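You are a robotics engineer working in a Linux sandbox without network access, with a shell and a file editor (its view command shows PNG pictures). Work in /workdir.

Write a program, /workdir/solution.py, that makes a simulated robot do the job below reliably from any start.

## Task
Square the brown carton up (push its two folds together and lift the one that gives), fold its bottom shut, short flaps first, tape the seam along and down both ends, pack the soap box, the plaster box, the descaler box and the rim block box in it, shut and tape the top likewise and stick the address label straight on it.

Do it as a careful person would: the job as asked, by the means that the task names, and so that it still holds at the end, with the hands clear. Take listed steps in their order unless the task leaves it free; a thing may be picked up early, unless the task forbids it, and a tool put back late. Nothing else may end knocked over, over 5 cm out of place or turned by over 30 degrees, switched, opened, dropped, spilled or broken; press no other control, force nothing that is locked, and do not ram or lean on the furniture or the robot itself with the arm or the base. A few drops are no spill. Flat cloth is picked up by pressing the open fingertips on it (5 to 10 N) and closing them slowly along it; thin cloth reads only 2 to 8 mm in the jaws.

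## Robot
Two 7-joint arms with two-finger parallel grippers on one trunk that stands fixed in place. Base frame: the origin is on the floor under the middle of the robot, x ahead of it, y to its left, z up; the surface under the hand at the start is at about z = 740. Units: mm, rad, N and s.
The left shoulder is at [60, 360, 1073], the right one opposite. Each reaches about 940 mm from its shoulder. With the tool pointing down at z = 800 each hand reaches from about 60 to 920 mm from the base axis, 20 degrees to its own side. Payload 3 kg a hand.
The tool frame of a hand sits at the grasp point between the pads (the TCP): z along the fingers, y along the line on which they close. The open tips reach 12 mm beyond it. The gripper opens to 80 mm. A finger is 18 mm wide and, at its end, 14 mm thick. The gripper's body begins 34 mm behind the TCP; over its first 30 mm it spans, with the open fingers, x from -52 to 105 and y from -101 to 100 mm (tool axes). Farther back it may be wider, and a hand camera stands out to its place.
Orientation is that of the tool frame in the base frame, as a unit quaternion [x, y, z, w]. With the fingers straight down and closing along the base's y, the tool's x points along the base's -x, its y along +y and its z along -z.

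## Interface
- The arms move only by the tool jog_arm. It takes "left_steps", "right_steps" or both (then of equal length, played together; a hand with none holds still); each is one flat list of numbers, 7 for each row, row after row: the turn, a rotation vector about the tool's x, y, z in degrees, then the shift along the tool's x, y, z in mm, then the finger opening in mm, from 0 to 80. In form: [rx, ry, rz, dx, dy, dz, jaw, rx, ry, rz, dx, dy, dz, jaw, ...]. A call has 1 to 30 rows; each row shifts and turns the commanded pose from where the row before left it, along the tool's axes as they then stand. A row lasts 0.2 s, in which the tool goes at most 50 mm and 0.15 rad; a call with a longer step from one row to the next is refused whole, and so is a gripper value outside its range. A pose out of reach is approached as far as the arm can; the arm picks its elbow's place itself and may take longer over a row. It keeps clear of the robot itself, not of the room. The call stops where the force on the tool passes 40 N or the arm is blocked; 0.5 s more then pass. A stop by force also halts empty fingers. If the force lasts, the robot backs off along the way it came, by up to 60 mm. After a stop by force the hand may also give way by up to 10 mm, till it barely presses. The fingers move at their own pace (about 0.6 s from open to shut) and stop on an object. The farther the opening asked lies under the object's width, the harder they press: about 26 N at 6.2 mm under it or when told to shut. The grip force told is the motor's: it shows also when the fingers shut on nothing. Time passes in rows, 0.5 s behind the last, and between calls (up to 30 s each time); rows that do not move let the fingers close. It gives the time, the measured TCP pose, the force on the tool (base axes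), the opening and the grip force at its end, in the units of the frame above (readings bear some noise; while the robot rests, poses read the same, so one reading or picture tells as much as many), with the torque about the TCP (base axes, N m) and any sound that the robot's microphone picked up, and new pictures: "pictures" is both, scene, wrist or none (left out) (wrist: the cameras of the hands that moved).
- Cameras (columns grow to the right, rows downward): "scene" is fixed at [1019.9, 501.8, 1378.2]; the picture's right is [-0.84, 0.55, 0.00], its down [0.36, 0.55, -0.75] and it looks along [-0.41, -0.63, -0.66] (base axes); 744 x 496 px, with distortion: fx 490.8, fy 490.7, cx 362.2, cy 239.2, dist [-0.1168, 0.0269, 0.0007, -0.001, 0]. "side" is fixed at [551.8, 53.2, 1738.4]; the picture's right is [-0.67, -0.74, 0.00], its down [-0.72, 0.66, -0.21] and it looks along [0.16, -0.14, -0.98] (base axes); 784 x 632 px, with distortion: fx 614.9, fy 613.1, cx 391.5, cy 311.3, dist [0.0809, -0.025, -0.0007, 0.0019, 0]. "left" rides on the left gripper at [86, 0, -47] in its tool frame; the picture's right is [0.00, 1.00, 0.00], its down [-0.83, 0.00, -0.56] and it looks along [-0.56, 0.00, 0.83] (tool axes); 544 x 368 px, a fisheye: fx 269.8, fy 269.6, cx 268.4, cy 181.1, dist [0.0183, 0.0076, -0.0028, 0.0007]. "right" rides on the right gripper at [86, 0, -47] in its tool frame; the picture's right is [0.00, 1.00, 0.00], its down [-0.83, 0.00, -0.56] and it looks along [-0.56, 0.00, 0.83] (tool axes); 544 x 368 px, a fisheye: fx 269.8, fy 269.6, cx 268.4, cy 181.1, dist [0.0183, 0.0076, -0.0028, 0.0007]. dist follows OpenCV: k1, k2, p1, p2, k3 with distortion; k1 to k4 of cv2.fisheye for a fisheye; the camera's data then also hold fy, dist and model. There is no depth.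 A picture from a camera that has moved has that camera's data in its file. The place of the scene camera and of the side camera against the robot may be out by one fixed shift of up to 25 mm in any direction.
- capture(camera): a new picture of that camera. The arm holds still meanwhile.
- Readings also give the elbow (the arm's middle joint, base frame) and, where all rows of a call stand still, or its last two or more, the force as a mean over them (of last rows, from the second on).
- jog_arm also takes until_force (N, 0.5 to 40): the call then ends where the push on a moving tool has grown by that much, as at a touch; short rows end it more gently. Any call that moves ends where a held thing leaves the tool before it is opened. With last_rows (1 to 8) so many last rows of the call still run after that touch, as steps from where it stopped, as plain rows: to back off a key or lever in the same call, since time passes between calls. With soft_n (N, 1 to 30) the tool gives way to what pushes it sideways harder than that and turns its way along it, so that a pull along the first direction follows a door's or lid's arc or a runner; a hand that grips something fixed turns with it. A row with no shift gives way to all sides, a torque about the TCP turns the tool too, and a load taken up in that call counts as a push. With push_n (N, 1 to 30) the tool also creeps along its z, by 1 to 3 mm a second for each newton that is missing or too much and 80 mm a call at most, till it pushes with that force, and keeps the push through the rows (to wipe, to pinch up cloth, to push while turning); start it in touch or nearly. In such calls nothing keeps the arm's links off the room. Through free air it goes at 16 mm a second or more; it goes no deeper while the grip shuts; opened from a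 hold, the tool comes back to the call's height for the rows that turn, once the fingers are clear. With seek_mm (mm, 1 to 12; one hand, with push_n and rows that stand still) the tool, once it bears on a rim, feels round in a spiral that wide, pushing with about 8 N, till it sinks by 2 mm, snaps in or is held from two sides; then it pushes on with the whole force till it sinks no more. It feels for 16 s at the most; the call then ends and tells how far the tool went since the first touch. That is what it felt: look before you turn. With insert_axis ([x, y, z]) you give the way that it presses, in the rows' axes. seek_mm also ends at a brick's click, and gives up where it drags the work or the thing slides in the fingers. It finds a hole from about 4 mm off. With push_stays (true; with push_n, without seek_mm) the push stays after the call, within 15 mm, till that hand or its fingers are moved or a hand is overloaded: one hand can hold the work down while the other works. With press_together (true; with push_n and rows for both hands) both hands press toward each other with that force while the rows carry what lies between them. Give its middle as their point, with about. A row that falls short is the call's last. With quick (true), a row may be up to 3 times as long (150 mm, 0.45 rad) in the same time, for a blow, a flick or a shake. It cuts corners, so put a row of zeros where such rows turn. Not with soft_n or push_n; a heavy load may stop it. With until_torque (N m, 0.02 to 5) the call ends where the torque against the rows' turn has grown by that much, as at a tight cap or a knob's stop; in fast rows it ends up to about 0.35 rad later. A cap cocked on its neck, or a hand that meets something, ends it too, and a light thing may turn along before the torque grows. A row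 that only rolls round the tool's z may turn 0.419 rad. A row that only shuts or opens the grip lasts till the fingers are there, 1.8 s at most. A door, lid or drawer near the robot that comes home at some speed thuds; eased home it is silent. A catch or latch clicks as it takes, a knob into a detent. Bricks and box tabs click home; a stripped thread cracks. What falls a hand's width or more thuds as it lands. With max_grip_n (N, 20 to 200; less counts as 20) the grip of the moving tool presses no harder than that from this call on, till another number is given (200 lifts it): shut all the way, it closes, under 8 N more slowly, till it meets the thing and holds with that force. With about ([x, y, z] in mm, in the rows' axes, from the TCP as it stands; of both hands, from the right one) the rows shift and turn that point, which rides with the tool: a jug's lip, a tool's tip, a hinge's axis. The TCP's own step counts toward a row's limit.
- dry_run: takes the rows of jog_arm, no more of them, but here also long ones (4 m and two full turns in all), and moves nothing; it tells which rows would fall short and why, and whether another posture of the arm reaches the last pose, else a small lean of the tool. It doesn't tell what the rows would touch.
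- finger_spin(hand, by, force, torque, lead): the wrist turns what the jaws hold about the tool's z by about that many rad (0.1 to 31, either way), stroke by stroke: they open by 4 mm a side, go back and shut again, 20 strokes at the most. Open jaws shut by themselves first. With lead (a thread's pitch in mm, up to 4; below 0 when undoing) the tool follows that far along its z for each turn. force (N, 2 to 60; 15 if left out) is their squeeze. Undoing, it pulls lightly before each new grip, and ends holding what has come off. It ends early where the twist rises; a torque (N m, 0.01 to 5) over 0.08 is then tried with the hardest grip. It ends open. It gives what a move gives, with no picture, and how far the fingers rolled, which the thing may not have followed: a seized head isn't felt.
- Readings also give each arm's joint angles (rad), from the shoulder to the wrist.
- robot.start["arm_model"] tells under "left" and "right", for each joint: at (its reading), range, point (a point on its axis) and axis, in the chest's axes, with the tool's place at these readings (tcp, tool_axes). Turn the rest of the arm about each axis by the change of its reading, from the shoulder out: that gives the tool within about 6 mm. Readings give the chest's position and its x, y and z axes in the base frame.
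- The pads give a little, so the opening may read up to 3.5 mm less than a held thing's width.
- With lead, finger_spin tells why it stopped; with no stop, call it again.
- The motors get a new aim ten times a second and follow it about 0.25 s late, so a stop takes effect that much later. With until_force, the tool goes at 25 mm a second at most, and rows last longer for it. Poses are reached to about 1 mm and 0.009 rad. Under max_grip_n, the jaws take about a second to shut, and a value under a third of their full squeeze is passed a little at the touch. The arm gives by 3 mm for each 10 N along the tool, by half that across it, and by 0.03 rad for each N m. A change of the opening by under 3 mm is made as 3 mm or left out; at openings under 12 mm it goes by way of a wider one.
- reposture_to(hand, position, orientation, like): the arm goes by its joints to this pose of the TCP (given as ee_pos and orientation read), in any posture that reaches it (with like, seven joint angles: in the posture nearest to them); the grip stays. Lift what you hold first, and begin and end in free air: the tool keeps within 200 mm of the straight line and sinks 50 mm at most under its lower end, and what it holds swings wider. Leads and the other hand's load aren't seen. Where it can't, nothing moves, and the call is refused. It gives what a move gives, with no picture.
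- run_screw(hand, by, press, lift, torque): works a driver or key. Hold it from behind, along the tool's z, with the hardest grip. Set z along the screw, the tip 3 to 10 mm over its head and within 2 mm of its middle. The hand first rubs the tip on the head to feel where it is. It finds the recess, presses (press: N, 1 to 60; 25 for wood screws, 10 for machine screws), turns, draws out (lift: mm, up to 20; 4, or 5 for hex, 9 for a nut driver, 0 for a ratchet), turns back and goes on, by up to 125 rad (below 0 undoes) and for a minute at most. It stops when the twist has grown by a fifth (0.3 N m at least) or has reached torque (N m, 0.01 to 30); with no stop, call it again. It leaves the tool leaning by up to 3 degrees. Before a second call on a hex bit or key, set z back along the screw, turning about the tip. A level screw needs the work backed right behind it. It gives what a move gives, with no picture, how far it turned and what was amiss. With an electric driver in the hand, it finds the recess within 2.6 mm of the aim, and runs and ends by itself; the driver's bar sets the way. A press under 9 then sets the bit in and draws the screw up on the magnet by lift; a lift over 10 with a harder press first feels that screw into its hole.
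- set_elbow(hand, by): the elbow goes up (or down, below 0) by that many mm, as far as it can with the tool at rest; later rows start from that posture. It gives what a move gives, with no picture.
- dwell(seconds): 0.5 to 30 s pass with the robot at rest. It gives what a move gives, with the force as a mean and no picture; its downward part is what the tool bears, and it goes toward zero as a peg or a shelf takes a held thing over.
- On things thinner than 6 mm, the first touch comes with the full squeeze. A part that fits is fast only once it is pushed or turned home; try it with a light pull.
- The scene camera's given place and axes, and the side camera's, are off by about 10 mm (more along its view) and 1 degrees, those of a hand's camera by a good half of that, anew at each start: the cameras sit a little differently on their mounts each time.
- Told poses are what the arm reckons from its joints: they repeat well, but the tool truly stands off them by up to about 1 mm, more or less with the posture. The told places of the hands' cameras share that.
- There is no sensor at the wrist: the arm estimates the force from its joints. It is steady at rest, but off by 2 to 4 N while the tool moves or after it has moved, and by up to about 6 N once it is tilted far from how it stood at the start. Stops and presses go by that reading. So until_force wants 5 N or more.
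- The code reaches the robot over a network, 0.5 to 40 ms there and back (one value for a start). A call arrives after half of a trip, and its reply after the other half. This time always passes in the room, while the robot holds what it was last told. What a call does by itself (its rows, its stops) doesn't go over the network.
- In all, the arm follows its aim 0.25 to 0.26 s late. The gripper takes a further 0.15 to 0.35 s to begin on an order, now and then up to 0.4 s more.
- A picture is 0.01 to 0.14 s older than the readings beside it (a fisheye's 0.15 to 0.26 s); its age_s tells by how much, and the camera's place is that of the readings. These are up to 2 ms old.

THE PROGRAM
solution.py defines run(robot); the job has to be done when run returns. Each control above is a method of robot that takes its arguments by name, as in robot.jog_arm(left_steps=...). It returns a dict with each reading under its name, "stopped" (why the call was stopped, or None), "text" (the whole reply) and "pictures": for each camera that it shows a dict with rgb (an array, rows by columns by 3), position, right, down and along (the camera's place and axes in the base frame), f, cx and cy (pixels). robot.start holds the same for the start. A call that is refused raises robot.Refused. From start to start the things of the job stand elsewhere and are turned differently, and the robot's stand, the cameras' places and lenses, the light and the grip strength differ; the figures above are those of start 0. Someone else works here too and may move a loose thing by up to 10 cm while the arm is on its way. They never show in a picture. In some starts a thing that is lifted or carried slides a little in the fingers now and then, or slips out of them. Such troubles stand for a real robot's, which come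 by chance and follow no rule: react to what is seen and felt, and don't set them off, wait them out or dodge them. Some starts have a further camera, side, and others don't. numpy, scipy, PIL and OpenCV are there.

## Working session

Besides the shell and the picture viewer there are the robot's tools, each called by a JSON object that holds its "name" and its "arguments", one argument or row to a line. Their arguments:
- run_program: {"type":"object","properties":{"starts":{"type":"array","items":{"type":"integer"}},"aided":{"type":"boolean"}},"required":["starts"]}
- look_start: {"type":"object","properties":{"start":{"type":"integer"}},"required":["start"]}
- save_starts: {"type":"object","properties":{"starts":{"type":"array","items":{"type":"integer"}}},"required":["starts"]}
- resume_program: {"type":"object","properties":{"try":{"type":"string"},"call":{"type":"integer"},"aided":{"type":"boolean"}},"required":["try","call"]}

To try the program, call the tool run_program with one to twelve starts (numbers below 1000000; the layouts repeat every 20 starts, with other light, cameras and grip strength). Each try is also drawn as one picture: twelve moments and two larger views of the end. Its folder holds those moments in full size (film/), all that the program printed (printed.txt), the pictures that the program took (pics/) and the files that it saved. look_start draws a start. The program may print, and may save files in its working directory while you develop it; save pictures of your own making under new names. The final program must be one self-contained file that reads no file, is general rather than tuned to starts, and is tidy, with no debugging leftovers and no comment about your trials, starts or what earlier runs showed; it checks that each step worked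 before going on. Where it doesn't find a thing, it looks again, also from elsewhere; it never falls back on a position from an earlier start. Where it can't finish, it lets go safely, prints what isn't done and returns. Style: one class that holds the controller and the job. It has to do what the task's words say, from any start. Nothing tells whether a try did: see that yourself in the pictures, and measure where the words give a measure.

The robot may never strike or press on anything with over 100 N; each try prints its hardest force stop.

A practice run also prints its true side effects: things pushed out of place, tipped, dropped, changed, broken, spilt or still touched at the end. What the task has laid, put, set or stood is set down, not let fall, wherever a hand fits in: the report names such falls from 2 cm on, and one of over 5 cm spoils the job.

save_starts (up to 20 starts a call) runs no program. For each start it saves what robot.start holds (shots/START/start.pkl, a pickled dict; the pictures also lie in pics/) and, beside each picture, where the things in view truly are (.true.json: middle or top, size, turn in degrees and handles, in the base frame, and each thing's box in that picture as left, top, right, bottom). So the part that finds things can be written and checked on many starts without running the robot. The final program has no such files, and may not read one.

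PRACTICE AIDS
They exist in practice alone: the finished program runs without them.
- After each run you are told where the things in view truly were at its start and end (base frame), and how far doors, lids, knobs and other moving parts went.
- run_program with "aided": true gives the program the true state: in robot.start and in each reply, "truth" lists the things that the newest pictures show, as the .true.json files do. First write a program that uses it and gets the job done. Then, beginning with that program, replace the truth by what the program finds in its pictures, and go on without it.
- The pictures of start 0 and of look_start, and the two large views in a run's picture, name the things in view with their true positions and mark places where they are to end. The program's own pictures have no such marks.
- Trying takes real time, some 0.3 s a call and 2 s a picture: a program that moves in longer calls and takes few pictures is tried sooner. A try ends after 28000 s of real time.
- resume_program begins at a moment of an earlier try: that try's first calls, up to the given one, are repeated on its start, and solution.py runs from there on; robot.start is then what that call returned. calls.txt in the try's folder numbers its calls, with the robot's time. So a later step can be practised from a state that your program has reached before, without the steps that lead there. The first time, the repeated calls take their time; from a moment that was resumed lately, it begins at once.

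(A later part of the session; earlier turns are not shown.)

View /workdir/v/m0.png

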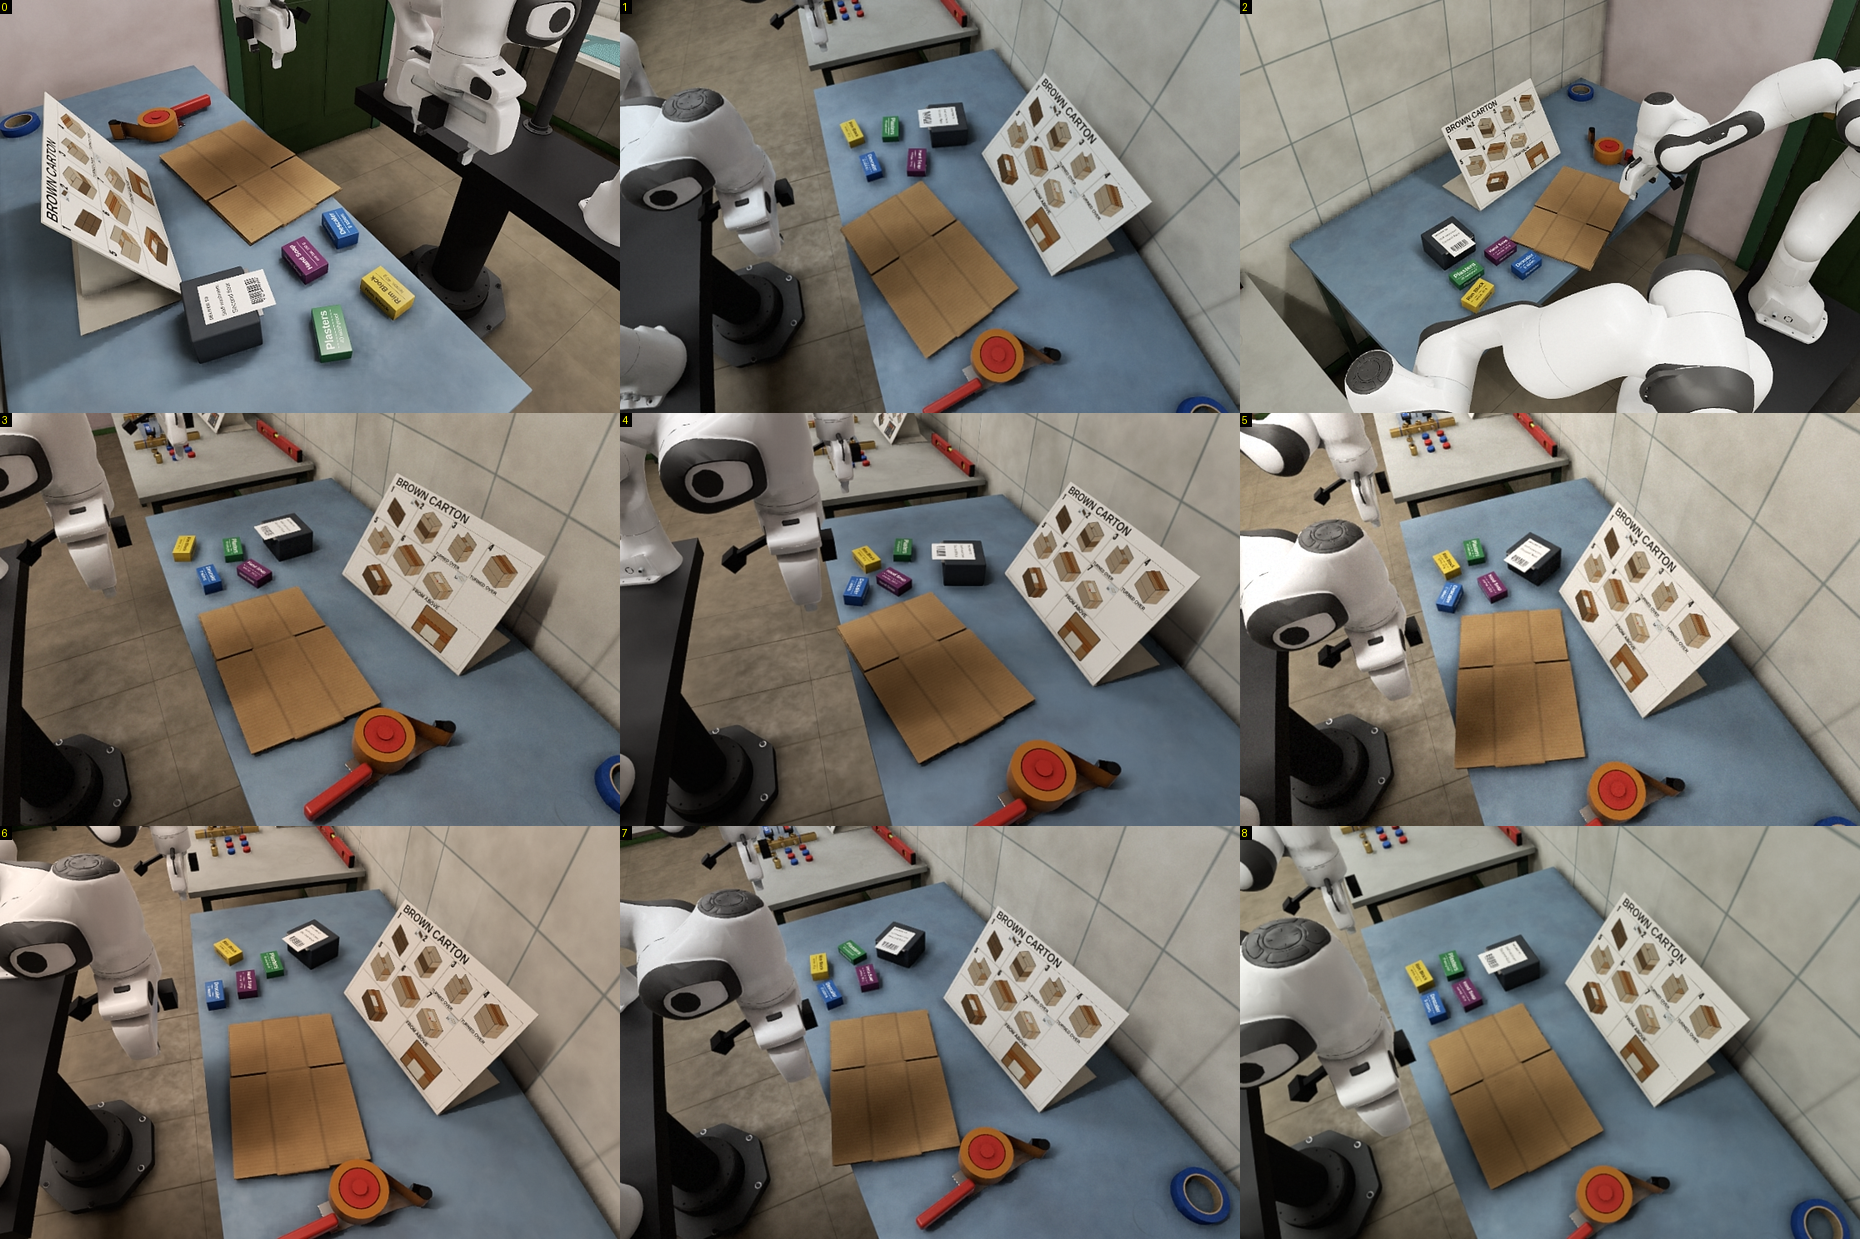

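View /workdir/v/card.png

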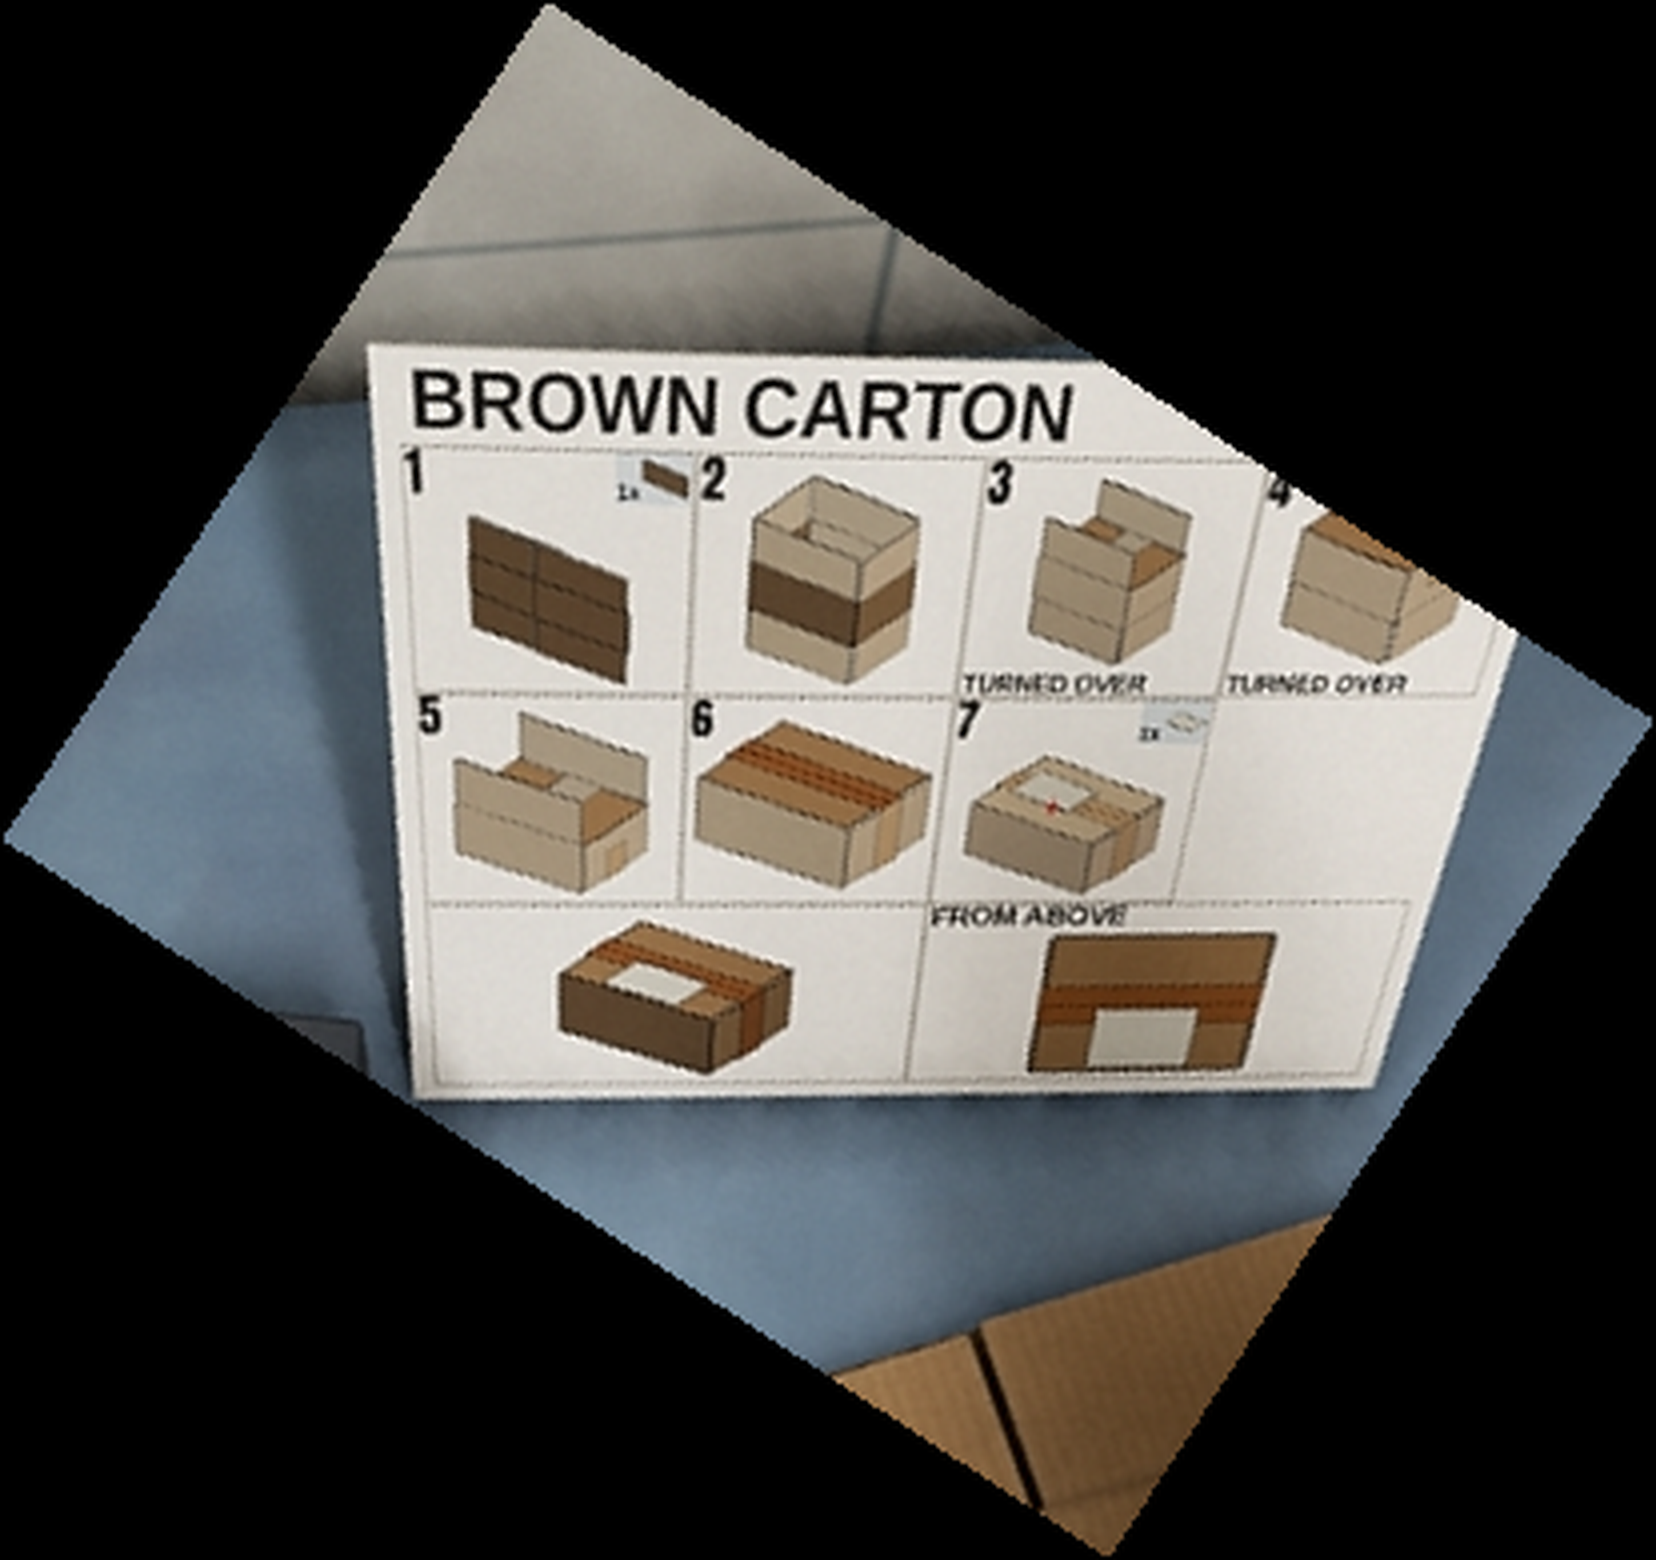

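View /workdir/v/m1.png

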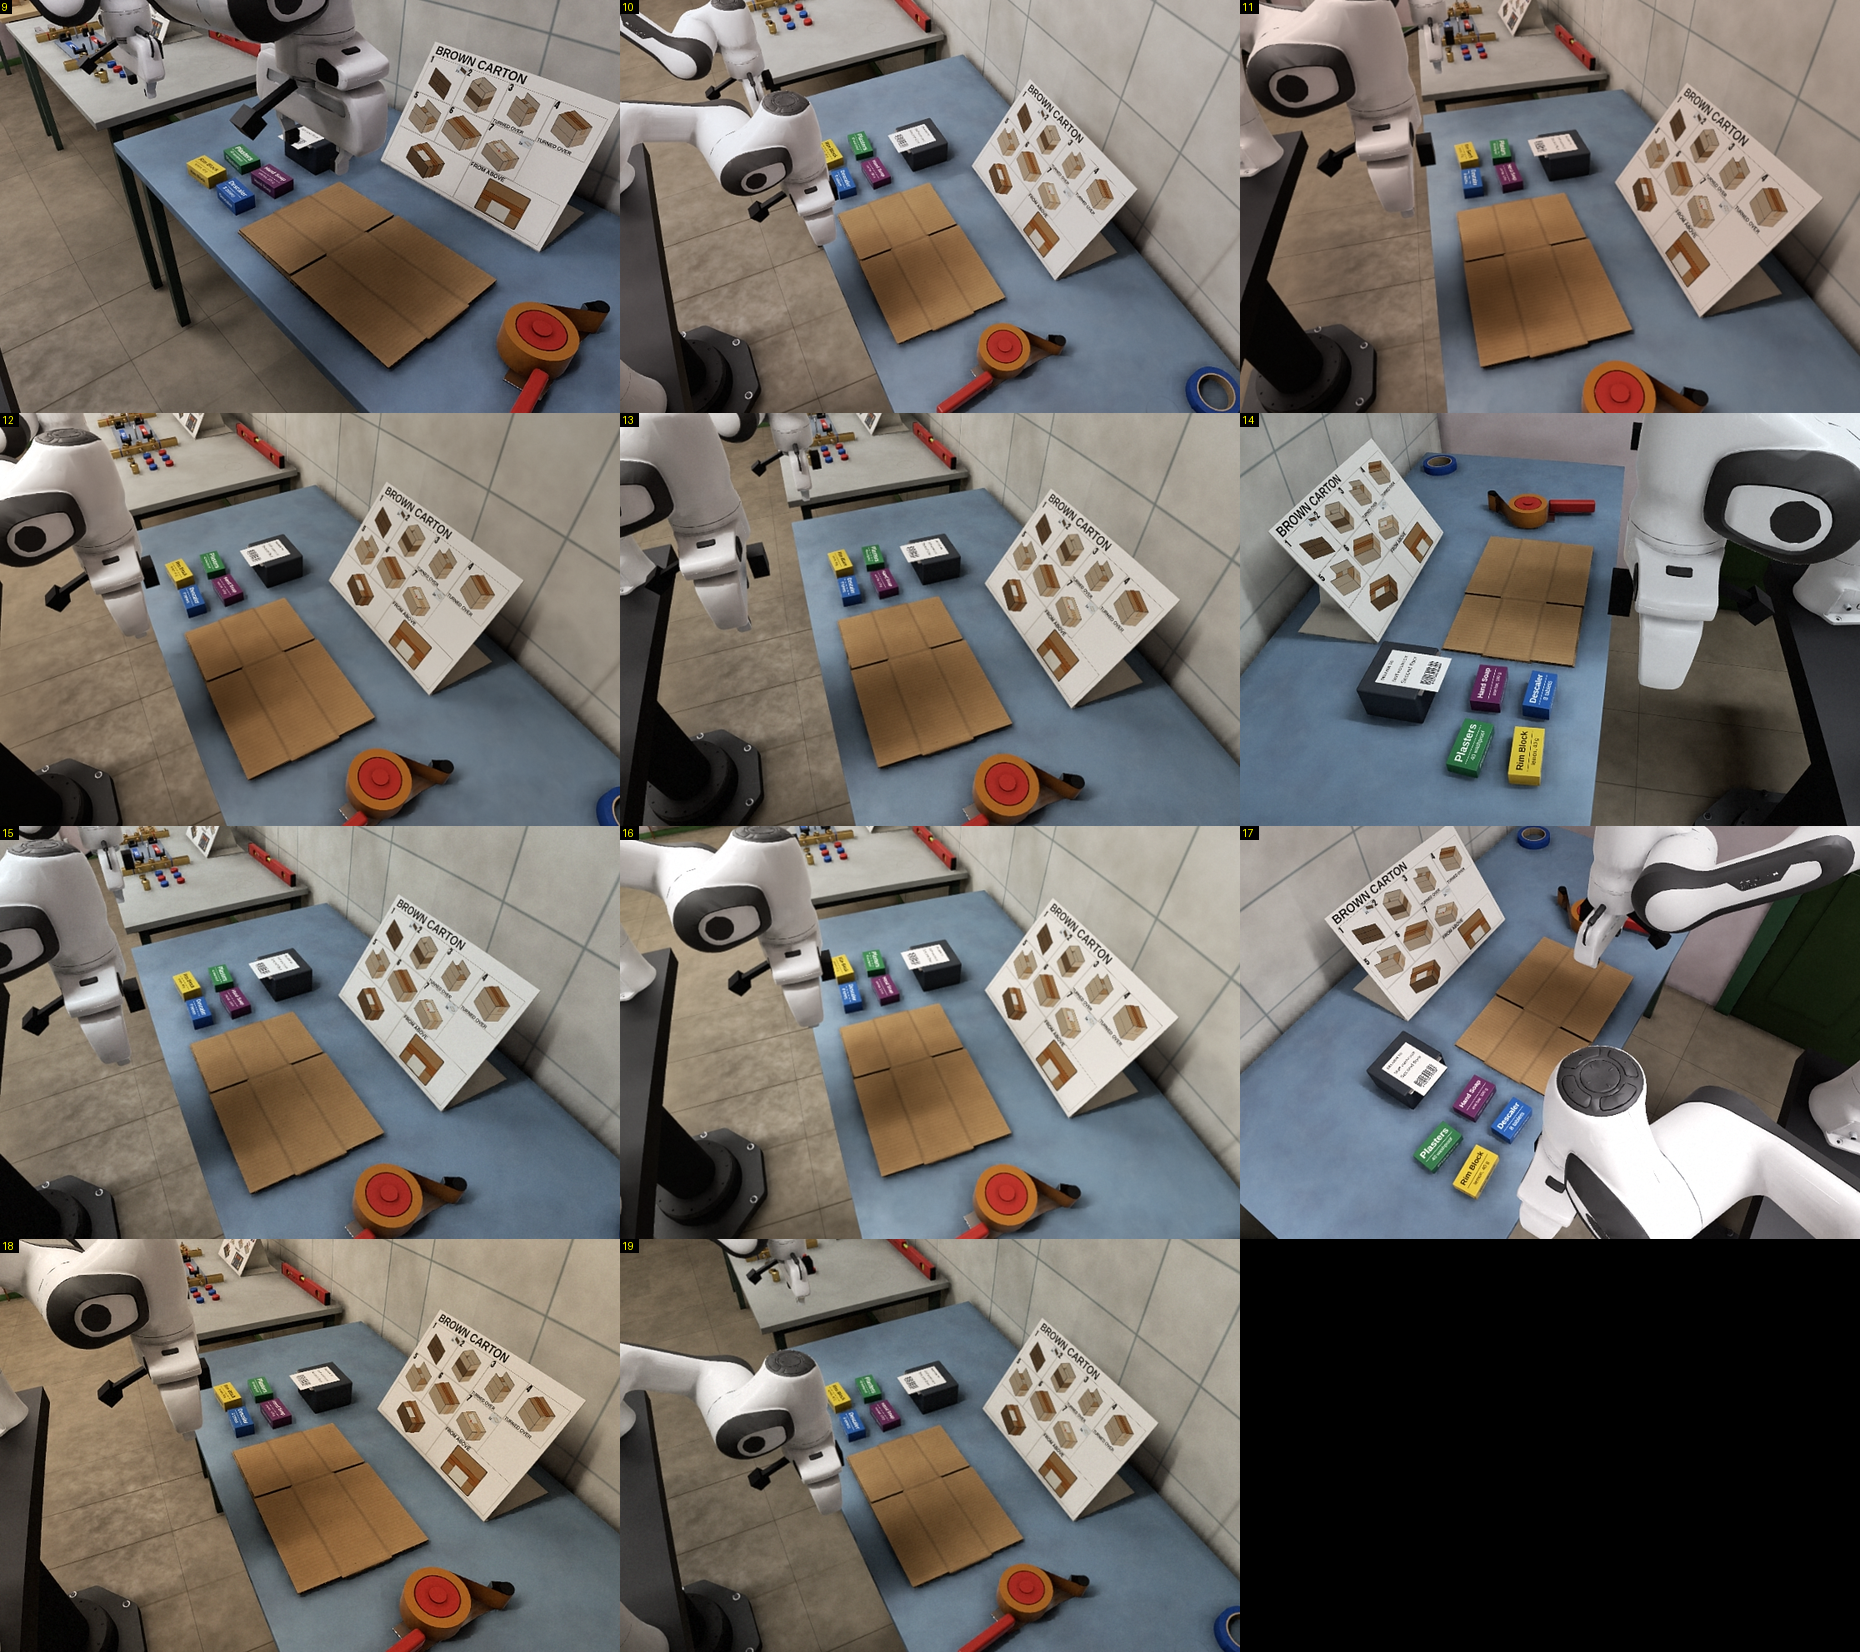

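```bash
cd /workdir; python3 - <<'E'
import json,pickle
for i in range(20):
    T={}
    for c in ('scene','side','left','right'):
        try:
            for t in json.load(open(f'/workdir/shots/{i}/pics/000_{c}.true.json'))['things']: T[t['name']]=t
        except Exception as e: pass
    s=pickle.load(open(f'shots/{i}/start.pkl','rb'))
    print(i,list(s['pictures']),s['chest position'],s['left_ee_pos'],s['right_ee_pos'],s['pictures']['scene']['position'], s['pictures']['scene']['rgb'].shape,s['pictures']['left']['rgb'].shape,s['pictures']['left']['f'],s['pictures']['left']['model'])
    print('    ',[(n[:5],T[n]['centre'][:2],T[n]['yaw']) for n in ('soap box','plaster box','descaler box','rim block box') if n in T],[n for n in T if 'carton' not in n and 'box' not in n])
    if i==8:
        for n in T: print(T[n])
E
```

```text
0 ['scene', 'right', 'left', 'side'] [0.1, -0.2, 1073.0] [535.8, 157.2, 1022.1] [626.8, -259.9, 1038.1] [1019.9  501.8 1378.2] (496, 744, 3) (368, 544, 3) 269.8 fisheye
     [('soap ', [728.0, 57.0], -89.0), ('plast', [777.0, 214.0], -114.0), ('desca', [619.0, 26.0], -101.0), ('rim b', [644.0, 204.0], -86.0)] ['address label']
1 ['scene', 'right', 'left', 'side'] [0.1, -0.1, 1073.0] [642.8, 244.8, 1070.8] [474.3, -247.6, 1029.7] [ 635.5 -658.7 1579.3] (496, 744, 3) (368, 544, 3) 269.8 fisheye
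     [('soap ', [816.0, 4.0], -110.0), ('plast', [777.0, 166.0], -106.0), ('desca', [682.0, 33.0], -87.0), ('rim b', [655.0, 186.0], -81.0)] ['address label', 'label feeder']
2 ['scene', 'right', 'left', 'side'] [-0.0, -0.2, 1073.0] [384.9, 625.9, 985.7] [483.2, -252.1, 995.7] [ -40.5  720.  1917.5] (496, 744, 3) (368, 544, 3) 269.8 fisheye
     [('soap ', [763.0, 38.0], -92.0), ('plast', [769.0, 169.0], -94.0), ('desca', [665.0, 27.0], -92.0), ('rim b', [687.0, 199.0], -78.0)] ['address label']
3 ['scene', 'right', 'left', 'side'] [0.2, -0.0, 1072.9] [663.2, 175.9, 1065.3] [458.8, -243.0, 1041.7] [ 524.9 -814.7 1419.9] (496, 744, 3) (368, 544, 3) 269.8 fisheye
     [('soap ', [785.0, 3.0], -68.0), ('plast', [767.0, 138.0], -103.0), ('desca', [666.0, 27.0], -90.0), ('rim b', [640.0, 200.0], -115.0)] ['address label', 'label feeder']
4 ['scene', 'right', 'left', 'side'] [0.1, -0.1, 1073.1] [632.1, 153.9, 1010.9] [511.9, -269.0, 1028.6] [ 528.8 -783.  1411.1] (496, 744, 3) (368, 544, 3) 269.8 fisheye
     [('soap ', [725.0, 38.0], -60.0), ('plast', [792.0, 183.0], -109.0), ('desca', [621.0, 26.0], -116.0), ('rim b', [675.0, 163.0], -75.0)] ['address label', 'label feeder']
5 ['scene', 'right', 'left', 'side'] [-0.1, 0.2, 1073.1] [530.3, 151.9, 1021.4] [519.2, -262.8, 992.1] [ 606.8 -657.  1535.4] (496, 744, 3) (368, 544, 3) 269.8 fisheye
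     [('soap ', [765.0, 46.0], -81.0), ('plast', [757.0, 210.0], -95.0), ('desca', [644.0, 52.0], -124.0), ('rim b', [666.0, 182.0], -79.0)] ['address label']
6 ['scene', 'right', 'left', 'side'] [-0.1, -0.2, 1073.0] [580.2, 224.2, 983.4] [522.9, -301.6, 1026.3] [ 674.4 -750.6 1505. ] (496, 744, 3) (368, 544, 3) 269.8 fisheye
     [('soap ', [704.0, 48.0], -94.0), ('plast', [789.0, 116.0], -88.0), ('desca', [613.0, 24.0], -91.0), ('rim b', [670.0, 204.0], -65.0)] ['address label', 'label feeder']
7 ['scene', 'right', 'left', 'side'] [-0.1, -0.1, 1072.9] [581.3, 208.4, 1066.8] [543.2, -331.3, 1022.6] [ 587.8 -750.3 1522.4] (496, 744, 3) (368, 544, 3) 269.8 fisheye
     [('soap ', [791.0, 51.0], -98.0), ('plast', [790.0, 188.0], -75.0), ('desca', [669.0, 31.0], -85.0), ('rim b', [675.0, 164.0], -102.0)] ['address label']
8 ['scene', 'right', 'left', 'side'] [-0.1, -0.0, 1072.9] [569.3, 167.6, 1025.1] [558.4, -317.8, 1085.2] [ 622.3 -632.8 1578.8] (496, 744, 3) (368, 544, 3) 269.8 fisheye
     [('soap ', [770.0, 40.0], -87.0), ('plast', [770.0, 165.0], -94.0), ('desca', [675.0, 40.0], -92.0), ('rim b', [675.0, 165.0], -85.0)] ['address label', 'label feeder']
{'name': 'brown carton', 'centre': [760.0, -165.0, 742.0], 'size': [240.0, 101.0, 4.0], 'yaw': -90.0, 'tilt': 0, 'foot_top_z': [740.0, 743.0]}
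{'name': 'soap box', 'centre': [770.0, 40.0, 755.0], 'size': [85.0, 54.0, 30.0], 'yaw': -87.0, 'tilt': 0, 'foot_top_z': [740.0, 770.0], 'box': [419, 183, 464, 216]}
{'name': 'brown carton inside', 'top': [715.0, -165.0, 828.0], 'size': [228.0, 158.0], 'yaw': -90.0}
{'name': 'plaster box', 'centre': [770.0, 165.0, 753.0], 'size': [90.0, 52.0, 26.0], 'yaw': -94.0, 'tilt': 0, 'foot_top_z': [740.0, 766.0], 'box': [462, 183, 503, 212]}
{'name': 'descaler box', 'centre': [675.0, 40.0, 757.0], 'size': [80.0, 48.0, 34.0], 'yaw': -92.0, 'tilt': 0, 'foot_top_z': [740.0, 774.0], 'box': [433, 141, 482, 175]}
{'name': 'rim block box', 'centre': [675.0, 165.0, 756.0], 'size': [88.0, 50.0, 32.0], 'yaw': -85.0, 'tilt': 0, 'foot_top_z': [740.0, 772.0], 'box': [477, 142, 521, 177]}
{'name': 'address label', 'centre': [895.0, 70.0, 815.0], 'size': [76.0, 114.0, 0.0], 'yaw': -90.0, 'tilt': 0, 'foot_top_z': [814.0, 816.0], 'box': [421, 241, 467, 279]}
{'name': 'brown carton back bottom flap', 'centre': [666.0, -335.0, 752.0], 'handles': [[631.0, -374.0, 752.0]], 'moves': 'turns', 'axis': [0.0, -1.0, 0.0], 'pivot': [709.0, -335.0, 752.0], 'now': 0.0, 'shut_open': [90.0, 0.0], 'box': [177, 123, 332, 174]}
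{'name': 'brown carton right bottom flap', 'centre': [670.0, -370.0, 745.0], 'handles': [[635.0, -343.0, 744.0]], 'moves': 'turns', 'axis': [0.0, 1.0, -0.03], 'pivot': [713.0, -370.0, 745.0], 'now': -0.0, 'shut_open': [90.0, 0.0]}
{'name': 'brown carton back wall', 'centre': [760.0, -335.0, 752.0], 'moves': 'turns', 'axis': [-1.0, 0.0, 0.0], 'pivot': [760.0, -455.0, 750.0], 'now': 178.0, 'shut_open': [90.0, 0.0], 'box': [184, 171, 328, 220]}
{'name': 'brown carton front bottom flap', 'centre': [666.0, -165.0, 742.0], 'handles': [[631.0, -126.0, 742.0]], 'moves': 'turns', 'axis': [0.0, 1.0, 0.0], 'pivot': [709.0, -165.0, 742.0], 'now': 0.0, 'shut_open': [90.0, 0.0], 'box': [288, 120, 426, 171]}
{'name': 'brown carton right wall', 'centre': [760.0, -370.0, 745.0], 'moves': 'turns', 'axis': [-1.0, 0.0, 0.0], 'pivot': [760.0, -285.0, 743.0], 'now': 2.0, 'shut_open': [90.0, 0.0]}
{'name': 'brown carton left bottom flap', 'centre': [670.0, -130.0, 749.0], 'handles': [[635.0, -157.0, 750.0]], 'moves': 'turns', 'axis': [0.0, -1.0, 0.03], 'pivot': [713.0, -130.0, 749.0], 'now': 0.0, 'shut_open': [90.0, 0.0], 'box': [328, 124, 427, 175]}
{'name': 'brown carton left wall', 'centre': [760.0, -130.0, 749.0], 'moves': 'turns', 'axis': [-1.0, 0.0, 0.0], 'pivot': [760.0, -215.0, 750.0], 'now': 2.0, 'shut_open': [90.0, 0.0], 'box': [321, 171, 414, 217]}
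{'name': 'label feeder', 'centre': [921.0, 70.0, 777.0], 'size': [120.0, 118.0, 75.0], 'yaw': -90.0, 'tilt': 0, 'foot_top_z': [740.0, 815.0], 'box': [397, 227, 469, 288]}
{'name': 'brown carton back top flap', 'centre': [854.0, -335.0, 752.0], 'handles': [[889.0, -335.0, 752.0]], 'moves': 'turns', 'axis': [0.0, 1.0, 0.0], 'pivot': [811.0, -335.0, 752.0], 'now': 0.0, 'shut_open': [90.0, 0.0], 'box': [196, 218, 320, 250]}
9 ['scene', 'right', 'left', 'side'] [0.0, 0.0, 1072.9] [579.7, 209.8, 982.5] [615.9, -290.1, 1045.5] [ 292.  -702.1 1344.9] (496, 744, 3) (368, 544, 3) 269.8 fisheye
     [('soap ', [770.0, 40.0], -87.0), ('plast', [770.0, 165.0], -94.0), ('desca', [675.0, 40.0], -92.0), ('rim b', [675.0, 165.0], -85.0)] ['address label']
10 ['scene', 'right', 'left', 'side'] [-0.0, 0.1, 1073.0] [518.1, 176.0, 988.0] [538.5, -268.2, 1033.7] [ 475.2 -892.7 1790.8] (496, 744, 3) (368, 544, 3) 269.8 fisheye
     [('soap ', [770.0, 40.0], -87.0), ('plast', [770.0, 165.0], -94.0), ('desca', [675.0, 40.0], -92.0), ('rim b', [675.0, 165.0], -85.0)] ['address label']
11 ['scene', 'right', 'left', 'side'] [-0.1, -0.0, 1072.8] [638.3, 270.8, 994.4] [564.8, -277.8, 1013.8] [ 622.5 -796.  1402.8] (496, 744, 3) (368, 544, 3) 269.8 fisheye
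     [('soap ', [770.0, 40.0], -87.0), ('plast', [770.0, 165.0], -94.0), ('desca', [675.0, 40.0], -92.0), ('rim b', [675.0, 165.0], -85.0)] ['address label']
12 ['scene', 'right', 'left', 'side'] [-0.1, 0.0, 1073.1] [525.9, 197.6, 1010.1] [544.3, -223.4, 1013.3] [ 570.9 -748.7 1457.8] (496, 744, 3) (368, 544, 3) 269.8 fisheye
     [('soap ', [770.0, 40.0], -87.0), ('plast', [770.0, 165.0], -94.0), ('desca', [675.0, 40.0], -92.0), ('rim b', [675.0, 165.0], -85.0)] ['address label']
13 ['scene', 'right', 'left', 'side'] [0.0, 0.0, 1072.9] [619.2, 188.3, 998.2] [486.7, -286.4, 1067.0] [ 608.2 -763.4 1449.4] (496, 744, 3) (368, 544, 3) 269.8 fisheye
     [('soap ', [770.0, 40.0], -87.0), ('plast', [770.0, 165.0], -94.0), ('desca', [675.0, 40.0], -92.0), ('rim b', [675.0, 165.0], -85.0)] ['address label', 'label feeder']
14 ['scene', 'right', 'left', 'side'] [-0.2, 0.1, 1072.9] [525.4, 180.5, 1072.0] [513.9, -225.4, 1076.1] [ 592.8  533.9 1428.6] (496, 744, 3) (368, 544, 3) 269.8 fisheye
     [('soap ', [770.0, 40.0], -87.0), ('plast', [770.0, 165.0], -94.0), ('desca', [675.0, 40.0], -92.0), ('rim b', [675.0, 165.0], -85.0)] ['address label']
15 ['scene', 'right', 'left', 'side'] [0.1, 0.1, 1073.0] [572.0, 227.1, 1035.8] [508.6, -253.8, 1004.3] [ 579.5 -773.8 1428.3] (496, 744, 3) (368, 544, 3) 269.8 fisheye
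     [('soap ', [770.0, 40.0], -87.0), ('plast', [770.0, 165.0], -94.0), ('desca', [675.0, 40.0], -92.0), ('rim b', [675.0, 165.0], -85.0)] ['address label']
16 ['scene', 'right', 'left', 'side'] [0.0, 0.0, 1073.2] [580.3, 204.3, 1054.0] [576.8, -231.6, 1028.8] [ 609.8 -731.8 1485.6] (496, 744, 3) (368, 544, 3) 269.8 fisheye
     [('soap ', [770.0, 40.0], -87.0), ('plast', [770.0, 165.0], -94.0), ('desca', [675.0, 40.0], -92.0), ('rim b', [675.0, 165.0], -85.0)] ['address label']
17 ['scene', 'right', 'left', 'side'] [0.1, 0.1, 1072.9] [497.4, 135.9, 1017.1] [647.9, -254.6, 1028.7] [ 470.4  299.2 1600.1] (496, 744, 3) (368, 544, 3) 269.8 fisheye
     [('soap ', [770.0, 40.0], -87.0), ('plast', [770.0, 165.0], -94.0), ('desca', [675.0, 40.0], -92.0), ('rim b', [675.0, 165.0], -85.0)] ['address label']
18 ['scene', 'right', 'left', 'side'] [-0.0, 0.1, 1073.1] [576.9, 251.2, 976.2] [521.4, -234.6, 1019.6] [ 492.4 -769.6 1396.7] (496, 744, 3) (368, 544, 3) 269.8 fisheye
     [('soap ', [770.0, 40.0], -87.0), ('plast', [770.0, 165.0], -94.0), ('desca', [675.0, 40.0], -92.0), ('rim b', [675.0, 165.0], -85.0)] ['address label']
19 ['scene', 'right', 'left', 'side'] [-0.1, -0.1, 1073.1] [631.9, 265.0, 1055.0] [499.0, -310.0, 1002.0] [ 413.6 -925.8 1738.4] (496, 744, 3) (368, 544, 3) 269.8 fisheye
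     [('soap ', [770.0, 40.0], -87.0), ('plast', [770.0, 165.0], -94.0), ('desca', [675.0, 40.0], -92.0), ('rim b', [675.0, 165.0], -85.0)] ['address label']
```

```bash
cd /workdir; cat > lib.py <<'E'
import math, pickle, os, time
import numpy as np
import cv2
from scipy.spatial.transform import Rotation as Rot, Slerp

def V(*a): return np.array(a, float)
def unit(v):
    v = np.asarray(v, float); return v / np.linalg.norm(v)
def rot(axis, deg): return Rot.from_rotvec(unit(axis) * math.radians(deg)).as_matrix()
X, Y, Z = np.eye(3)
def frame(z, x=None, y=None):
    z = unit(z)
    if x is not None:
        x = np.asarray(x, float); x = unit(x - z * (x @ z)); y = np.cross(z, x)
    else:
        y = np.asarray(y, float); y = unit(y - z * (y @ z)); x = np.cross(y, z)
    return np.column_stack([x, y, z])
DOWN = frame(-Z, y=Y)
CAM_P = V(86, 0, -47); CAM_ALONG = unit([-0.563, 0, 0.826])
def look_pose(eye, target, xdir):
    """tool pose which puts the hand camera at eye looking at target"""
    a = unit(np.asarray(target, float) - eye)
    Rc = frame(a, x=xdir)
    Rt = frame(CAM_ALONG, x=X)
    R = Rc @ Rt.T
    return np.asarray(eye, float) - R @ CAM_P, R

class Bot:
    def __init__(s, robot):
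        s.r = robot; s.last = robot.start; s.jaw = {}; s.cmd = {}; s.n = 0
        for h in ('left', 'right'):
            s.cmd[h] = s.pose(h); s.jaw[h] = min(80, max(0, s.last[h + '_gripper_width']))
    def pose(s, h):
        return np.array(s.last[h + '_ee_pos'], float), Rot.from_quat(s.last[h + '_orientation']).as_matrix()
    def force(s, h): return np.array(s.last[h + '_ft_force'], float)
    def rows(s, h, path):
        p, R = s.cmd[h]; out = []
        for q, S, j in path:
            out += list(np.degrees(Rot.from_matrix(R.T @ S).as_rotvec())) + list(R.T @ (q - p)) + [j]
            p, R = q, S
        return [float(v) for v in out]
    def show(s, tag=''):
        L = s.last
        print(f"[{s.n}] t={L['clock']:.1f} {tag} stop={L['stopped']}")
        for h in ('left', 'right'):
            p, R = s.pose(h); q, S = s.cmd[h]
            print('    ', h[0], np.round(p, 1), 'err', np.round(p - q, 1), round(math.degrees(Rot.from_matrix(R.T @ S).magnitude()), 1),
                  'F', L[h + '_ft_force'], 'w', L[h + '_gripper_width'], L[h + '_finger_force'], 'q', np.round(L[h + '_joint angles'], 2))
    def play(s, paths, tag='', **kw):
        n = len(next(iter(paths.values())))
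        pics = kw.pop('pictures', None)
        for a in range(0, n, 30):
            k = dict(kw)
            if pics and a + 30 >= n: k['pictures'] = pics
            for h in paths: k[h + '_steps'] = s.rows(h, paths[h][a:a + 30])
            s.last = s.r.jog_arm(**k); s.n += 1
            for h in paths:
                q, S, j = paths[h][a:a + 30][-1]; s.cmd[h] = (q, S); s.jaw[h] = j
            if s.last['stopped']:
                s.show(tag); print(s.last['text'][:400].replace('\n', ' | '))
                for h in paths: s.cmd[h] = s.pose(h)
                return s.last
        s.show(tag)
        return s.last
    def go(s, left=None, right=None, step=40, turn=7.5, tag='', **kw):
        """each hand: list of waypoints (p, R, jaw), None = keep"""
        W = {h: (w if isinstance(w, list) else [w]) for h, w in (('left', left), ('right', right)) if w is not None}
        m = max(len(w) for w in W.values())
        cur = {h: (*s.cmd[h], s.jaw[h]) for h in W}; paths = {h: [] for h in W}
        for i in range(m):
            nxt = {}; n = 1
            for h in W:
                w = tuple(W[h][i]) if i < len(W[h]) else ()
                w = w + (None,) * (3 - len(w))
                nxt[h] = tuple(c if v is None else (np.asarray(v, float) if k < 2 else v) for k, (v, c) in enumerate(zip(w, cur[h])))
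                n = max(n, math.ceil(np.linalg.norm(nxt[h][0] - cur[h][0]) / step - 1e-6),
                        math.ceil(math.degrees(Rot.from_matrix(cur[h][1].T @ nxt[h][1]).magnitude()) / turn - 1e-6))
            for h in W:
                rv = Rot.from_matrix(cur[h][1].T @ nxt[h][1]).as_rotvec()
                for k in range(1, n + 1):
                    t = k / n
                    paths[h].append((cur[h][0] + t * (nxt[h][0] - cur[h][0]), cur[h][1] @ Rot.from_rotvec(rv * t).as_matrix(), nxt[h][2]))
                cur[h] = nxt[h]
        return s.play(paths, tag, **kw)
    def snap(s, cam, name=None):
        r = s.r.capture(camera=cam); s.n += 1
        p = r['pictures'][cam]
        if name: pickle.dump(p, open(name + '.pkl', 'wb'))
        if 'truth' in r: s.truth = {t['name']: t for t in (r['truth']['things'] if isinstance(r['truth'], dict) else r['truth'])}
        return p
E
cat > e1.py <<'E'
def run(robot):
    b = Bot(robot)
    print(os.getcwd(), [a for a in dir(robot) if not a.startswith('_')])
    print(robot.start.get('truth'))
    G = V(760, -600, 770)
    b.go(right=(V(600,-500,1000),DOWN)); print(b.last['text']); print(list(b.last))
    for i,(eye,xd) in enumerate([(V(720,-600,1050),-X),(V(740,-600,960),-X),(V(560,-560,930),-X+Z),(V(740,-400,900),Y+Z),(V(720,-790,900),-Y+Z)]):
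        p,R=look_pose(eye,G,xd)
        b.go(right=(p,R),tag=f'look{i}')
        b.snap('right',f'gun{i}')
    b.snap('scene'); b.snap('side')
    b.go(right=(V(600,-400,1050),DOWN))
    T=V(895,70,815)
    for i,(eye,xd) in enumerate([(V(820,70,1000),-X),(V(680,70,900),Z),(V(820,250,900),Y+Z)]):
        p,R=look_pose(eye,T,xd)
        b.go(left=(p,R),tag=f'lab{i}')
        b.snap('left',f'lab{i}')
E
cat lib.py e1.py > solution.py
```

```text
(no output)
```

{"name": "run_program", "arguments": {
  "starts": [8],
  "aided": true
}}

```text
start 8: the program ran to its end; ended at 26 s after 20 calls; force stops 0; side effects: none; picture: runs/002_start8/film.png
truly, at the start (base frame, mm): brown carton middle [760.0, -165.0, 742.0], turned -90.0 degrees; soap box middle [770.0, 40.0, 755.0], turned -87.0 degrees; brown carton inside top [715.0, -165.0, 828.0], turned -90.0 degrees; plaster box middle [770.0, 165.0, 753.0], turned -94.0 degrees; descaler box middle [675.0, 40.0, 757.0], turned -92.0 degrees; rim block box middle [675.0, 165.0, 756.0], turned -85.0 degrees; address label middle [895.0, 70.0, 815.0], turned -90.0 degrees; brown carton back bottom flap middle [666.0, -335.0, 752.0], turned to 0.0 degrees (shut 90.0, open 0.0); brown carton right bottom flap middle [670.0, -370.0, 745.0], turned to -0.0 degrees (shut 90.0, open 0.0); brown carton back wall middle [760.0, -335.0, 752.0], turned to 178.0 degrees (shut 90.0, open 0.0); brown carton front bottom flap middle [666.0, -165.0, 742.0], turned to 0.0 degrees (shut 90.0, open 0.0); brown carton right wall middle [760.0, -370.0, 745.0], turned to 2.0 degrees (shut 90.0, open 0.0); brown carton left bottom flap middle [670.0, -130.0, 749.0], turned to 0.0 degrees (shut 90.0, open 0.0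); brown carton left wall middle [760.0, -130.0, 749.0], turned to 2.0 degrees (shut 90.0, open 0.0); label feeder middle [921.0, 70.0, 777.0], turned -90.0 degrees; brown carton back top flap middle [854.0, -335.0, 752.0], turned to 0.0 degrees (shut 90.0, open 0.0)
truly, at the end (base frame, mm): brown carton middle [760.0, -165.0, 742.0], turned -90.0 degrees; soap box middle [770.0, 40.0, 755.0], turned -87.0 degrees; brown carton inside top [715.0, -165.0, 828.0], turned -90.0 degrees; plaster box middle [770.0, 165.0, 753.0], turned -94.0 degrees; descaler box middle [675.0, 40.0, 757.0], turned -92.0 degrees; rim block box middle [675.0, 165.0, 756.0], turned -85.0 degrees; address label middle [895.0, 70.0, 815.0], turned -90.0 degrees; red tape gun middle [784.0, -586.0, 769.0], turned 10.0 degrees; brown carton right bottom flap middle [670.0, -370.0, 745.0], turned to -0.0 degrees (shut 90.0, open 0.0); brown carton right wall middle [760.0, -370.0, 745.0], turned to 2.0 degrees (shut 90.0, open 0.0); brown carton back bottom flap middle [666.0, -335.0, 752.0], turned to 0.0 degrees (shut 90.0, open 0.0); brown carton back wall middle [760.0, -335.0, 752.0], turned to 178.0 degrees (shut 90.0, open 0.0); label feeder middle [921.0, 70.0, 777.0], turned -90.0 degrees; brown carton right top flap middle [850.0, -370.0, 745.0], turned to -0.0 degrees (shut 90.0, open 0.0); brown carton back top flap middle [854.0, -335.0, 752.0], turned to 0.0 degrees (shut 90.0, open 0.0); brown carton left wall middle [760.0, -130.0, 749.0], turned to 2.0 degrees (shut 90.0, open 0.0)
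truly, parts that move: brown carton back bottom flap turns from 90 (shut) to 0 (open) degrees: 0 at the start, 0 to 0 on the way, 0 at the end; brown carton right bottom flap turns from 90 (shut) to 0 (open) degrees: -0 at the start, -0 to -0 on the way, -0 at the end; brown carton back wall turns from 90 (shut) to 0 (open) degrees: 178 at the start, 178 to 178 on the way, 178 at the end; brown carton front bottom flap turns from 90 (shut) to 0 (open) degrees: 0 at the start, 0 to 0 on the way, 0 at the end; brown carton right wall turns from 90 (shut) to 0 (open) degrees: 2 at the start, 2 to 2 on the way, 2 at the end; brown carton left bottom flap turns from 90 (shut) to 0 (open) degrees: 0 at the start, 0 to 0 on the way, 0 at the end; brown carton left wall turns from 90 (shut) to 0 (open) degrees: 2 at the start, 2 to 2 on the way, 2 at the end; brown carton back top flap turns from 90 (shut) to 0 (open) degrees: 0 at the start, 0 to 0 on the way, 0 at the end
r [ 742.1 -581.8  974.9] err [-34.4  18.2   5. ] 5.2 F [0.2, 0.4, -0.1] w 79.9 0.0 q [-0.23  1.04 -0.13  0.65 -0.    1.8  -0.32]
[4] t=4.5 look1 stop=None
     l [ 569.4  167.5 1025.3] err [ 0.1 -0.1  0.2] 0.1 F [0.2, 1.1, -1.3] w 79.9 0.0 q [ 0.27  0.04  0.09  2.14 -0.    0.96  0.36]
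     r [ 746.1 -580.7  956.2] err [-47.4  19.3  78.3] 6.8 F [-0.2, 0.3, 2.1] w 79.9 0.0 q [-0.24  1.11 -0.13  0.58  0.    1.82 -0.32]
[6] t=8.6 look2 stop=None
     l [ 569.2  167.6 1025.1] err [-0.1  0.   0. ] 0.0 F [-0.6, 2.8, 0.6] w 79.9 0.0 q [ 0.27  0.04  0.09  2.14 -0.    0.96  0.36]
     r [ 571.4 -518.5  909.2] err [-44.   19.2  56.9] 6.7 F [0.6, -1.8, -0.3] w 79.9 0.0 q [ 0.4   0.28 -0.54  2.58 -2.61  1.11  0.66]
[8] t=11.0 look3 stop=None
     l [ 569.3  167.6 1025.2] err [0.  0.  0.1] 0.1 F [-0.5, 2.0, -0.2] w 79.9 0.0 q [ 0.27  0.04  0.09  2.14 -0.    0.96  0.36]
     r [ 691.5 -431.9  887.3] err [-39.5  19.6  70.2] 6.7 F [0.6, -1.3, -0.6] w 79.9 0.1 q [ 0.52  0.8  -0.36  1.84 -1.45  1.38 -0.7 ]
[10] t=14.3 look4 stop=None
     l [ 569.1  167.2 1025.2] err [-0.2 -0.4  0.1] 0.0 F [-0.4, 1.0, -0.4] w 79.9 0.1 q [ 0.27  0.04  0.09  2.14 -0.    0.96  0.36]
     r [ 680.5 -542.5  888.5] err [-24.8 190.9  67.1] 82.5 F [-0.2, -0.5, -0.3] w 79.9 0.0 q [ 0.82  0.91 -1.03  2.18 -2.86  0.8   0.65]
[14] t=15.2  stop=None
     l [ 569.3  168.2 1024.9] err [ 0.   0.6 -0.2] 0.0 F [-1.3, 1.8, -2.0] w 79.9 0.1 q [ 0.27  0.04  0.09  2.14 -0.    0.96  0.36]
     r [ 681.6 -541.   889. ] err [  81.6 -141.  -161. ] 161.7 F [0.9, -0.4, -1.1] w 79.9 0.0 q [ 0.92  1.07 -1.12  2.17 -2.86  0.76  0.82]
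[15] t=17.6 lab0 stop=None
     l [786.4 102.4 964.9] err [-107.7   32.4   29. ] 4.1 F [-0.3, 2.6, -1.8] w 79.9 0.2 q [ 0.31  1.18  0.08  0.44 -0.02  1.66  0.34]
     r [ 681.8 -541.4  889.7] err [  81.8 -141.4 -160.3] 161.6 F [0.4, -0.6, -1.6] w 79.9 0.0 q [ 0.92  1.06 -1.12  2.17 -2.86  0.75  0.82]
[17] t=23.1 lab1 stop=None
     l [644.7 103.1 845.9] err [-100.1   33.1   19.5] 4.1 F [-1.1, 1.2, -0.3] w 79.9 0.0 q [-0.62  1.47  0.95  2.15  2.61  1.74 -1.02]
     r [ 681.8 -541.3  889.7] err [  81.8 -141.3 -160.3] 161.7 F [0.5, -0.9, -0.8] w 79.9 0.1 q [ 0.92  1.06 -1.12  2.17 -2.86  0.75  0.82]
[19] t=25.5 lab2 stop=None
     l [721.1 212.  856.3] err [-100.4   32.2   24.6] 3.9 F [0.3, 1.1, -4.9] w 79.9 0.1 q [-0.87  1.2   0.96  1.91  1.76  0.82  0.52]
     r [ 681.8 -541.3  889.7] err [  81.8 -141.3 -160.3] 161.7 F [0.3, -1.3, -0.2] w 79.9 0.0 q [ 0.92  1.06 -1.12  2.17 -2.86  0.75  0.82]
```

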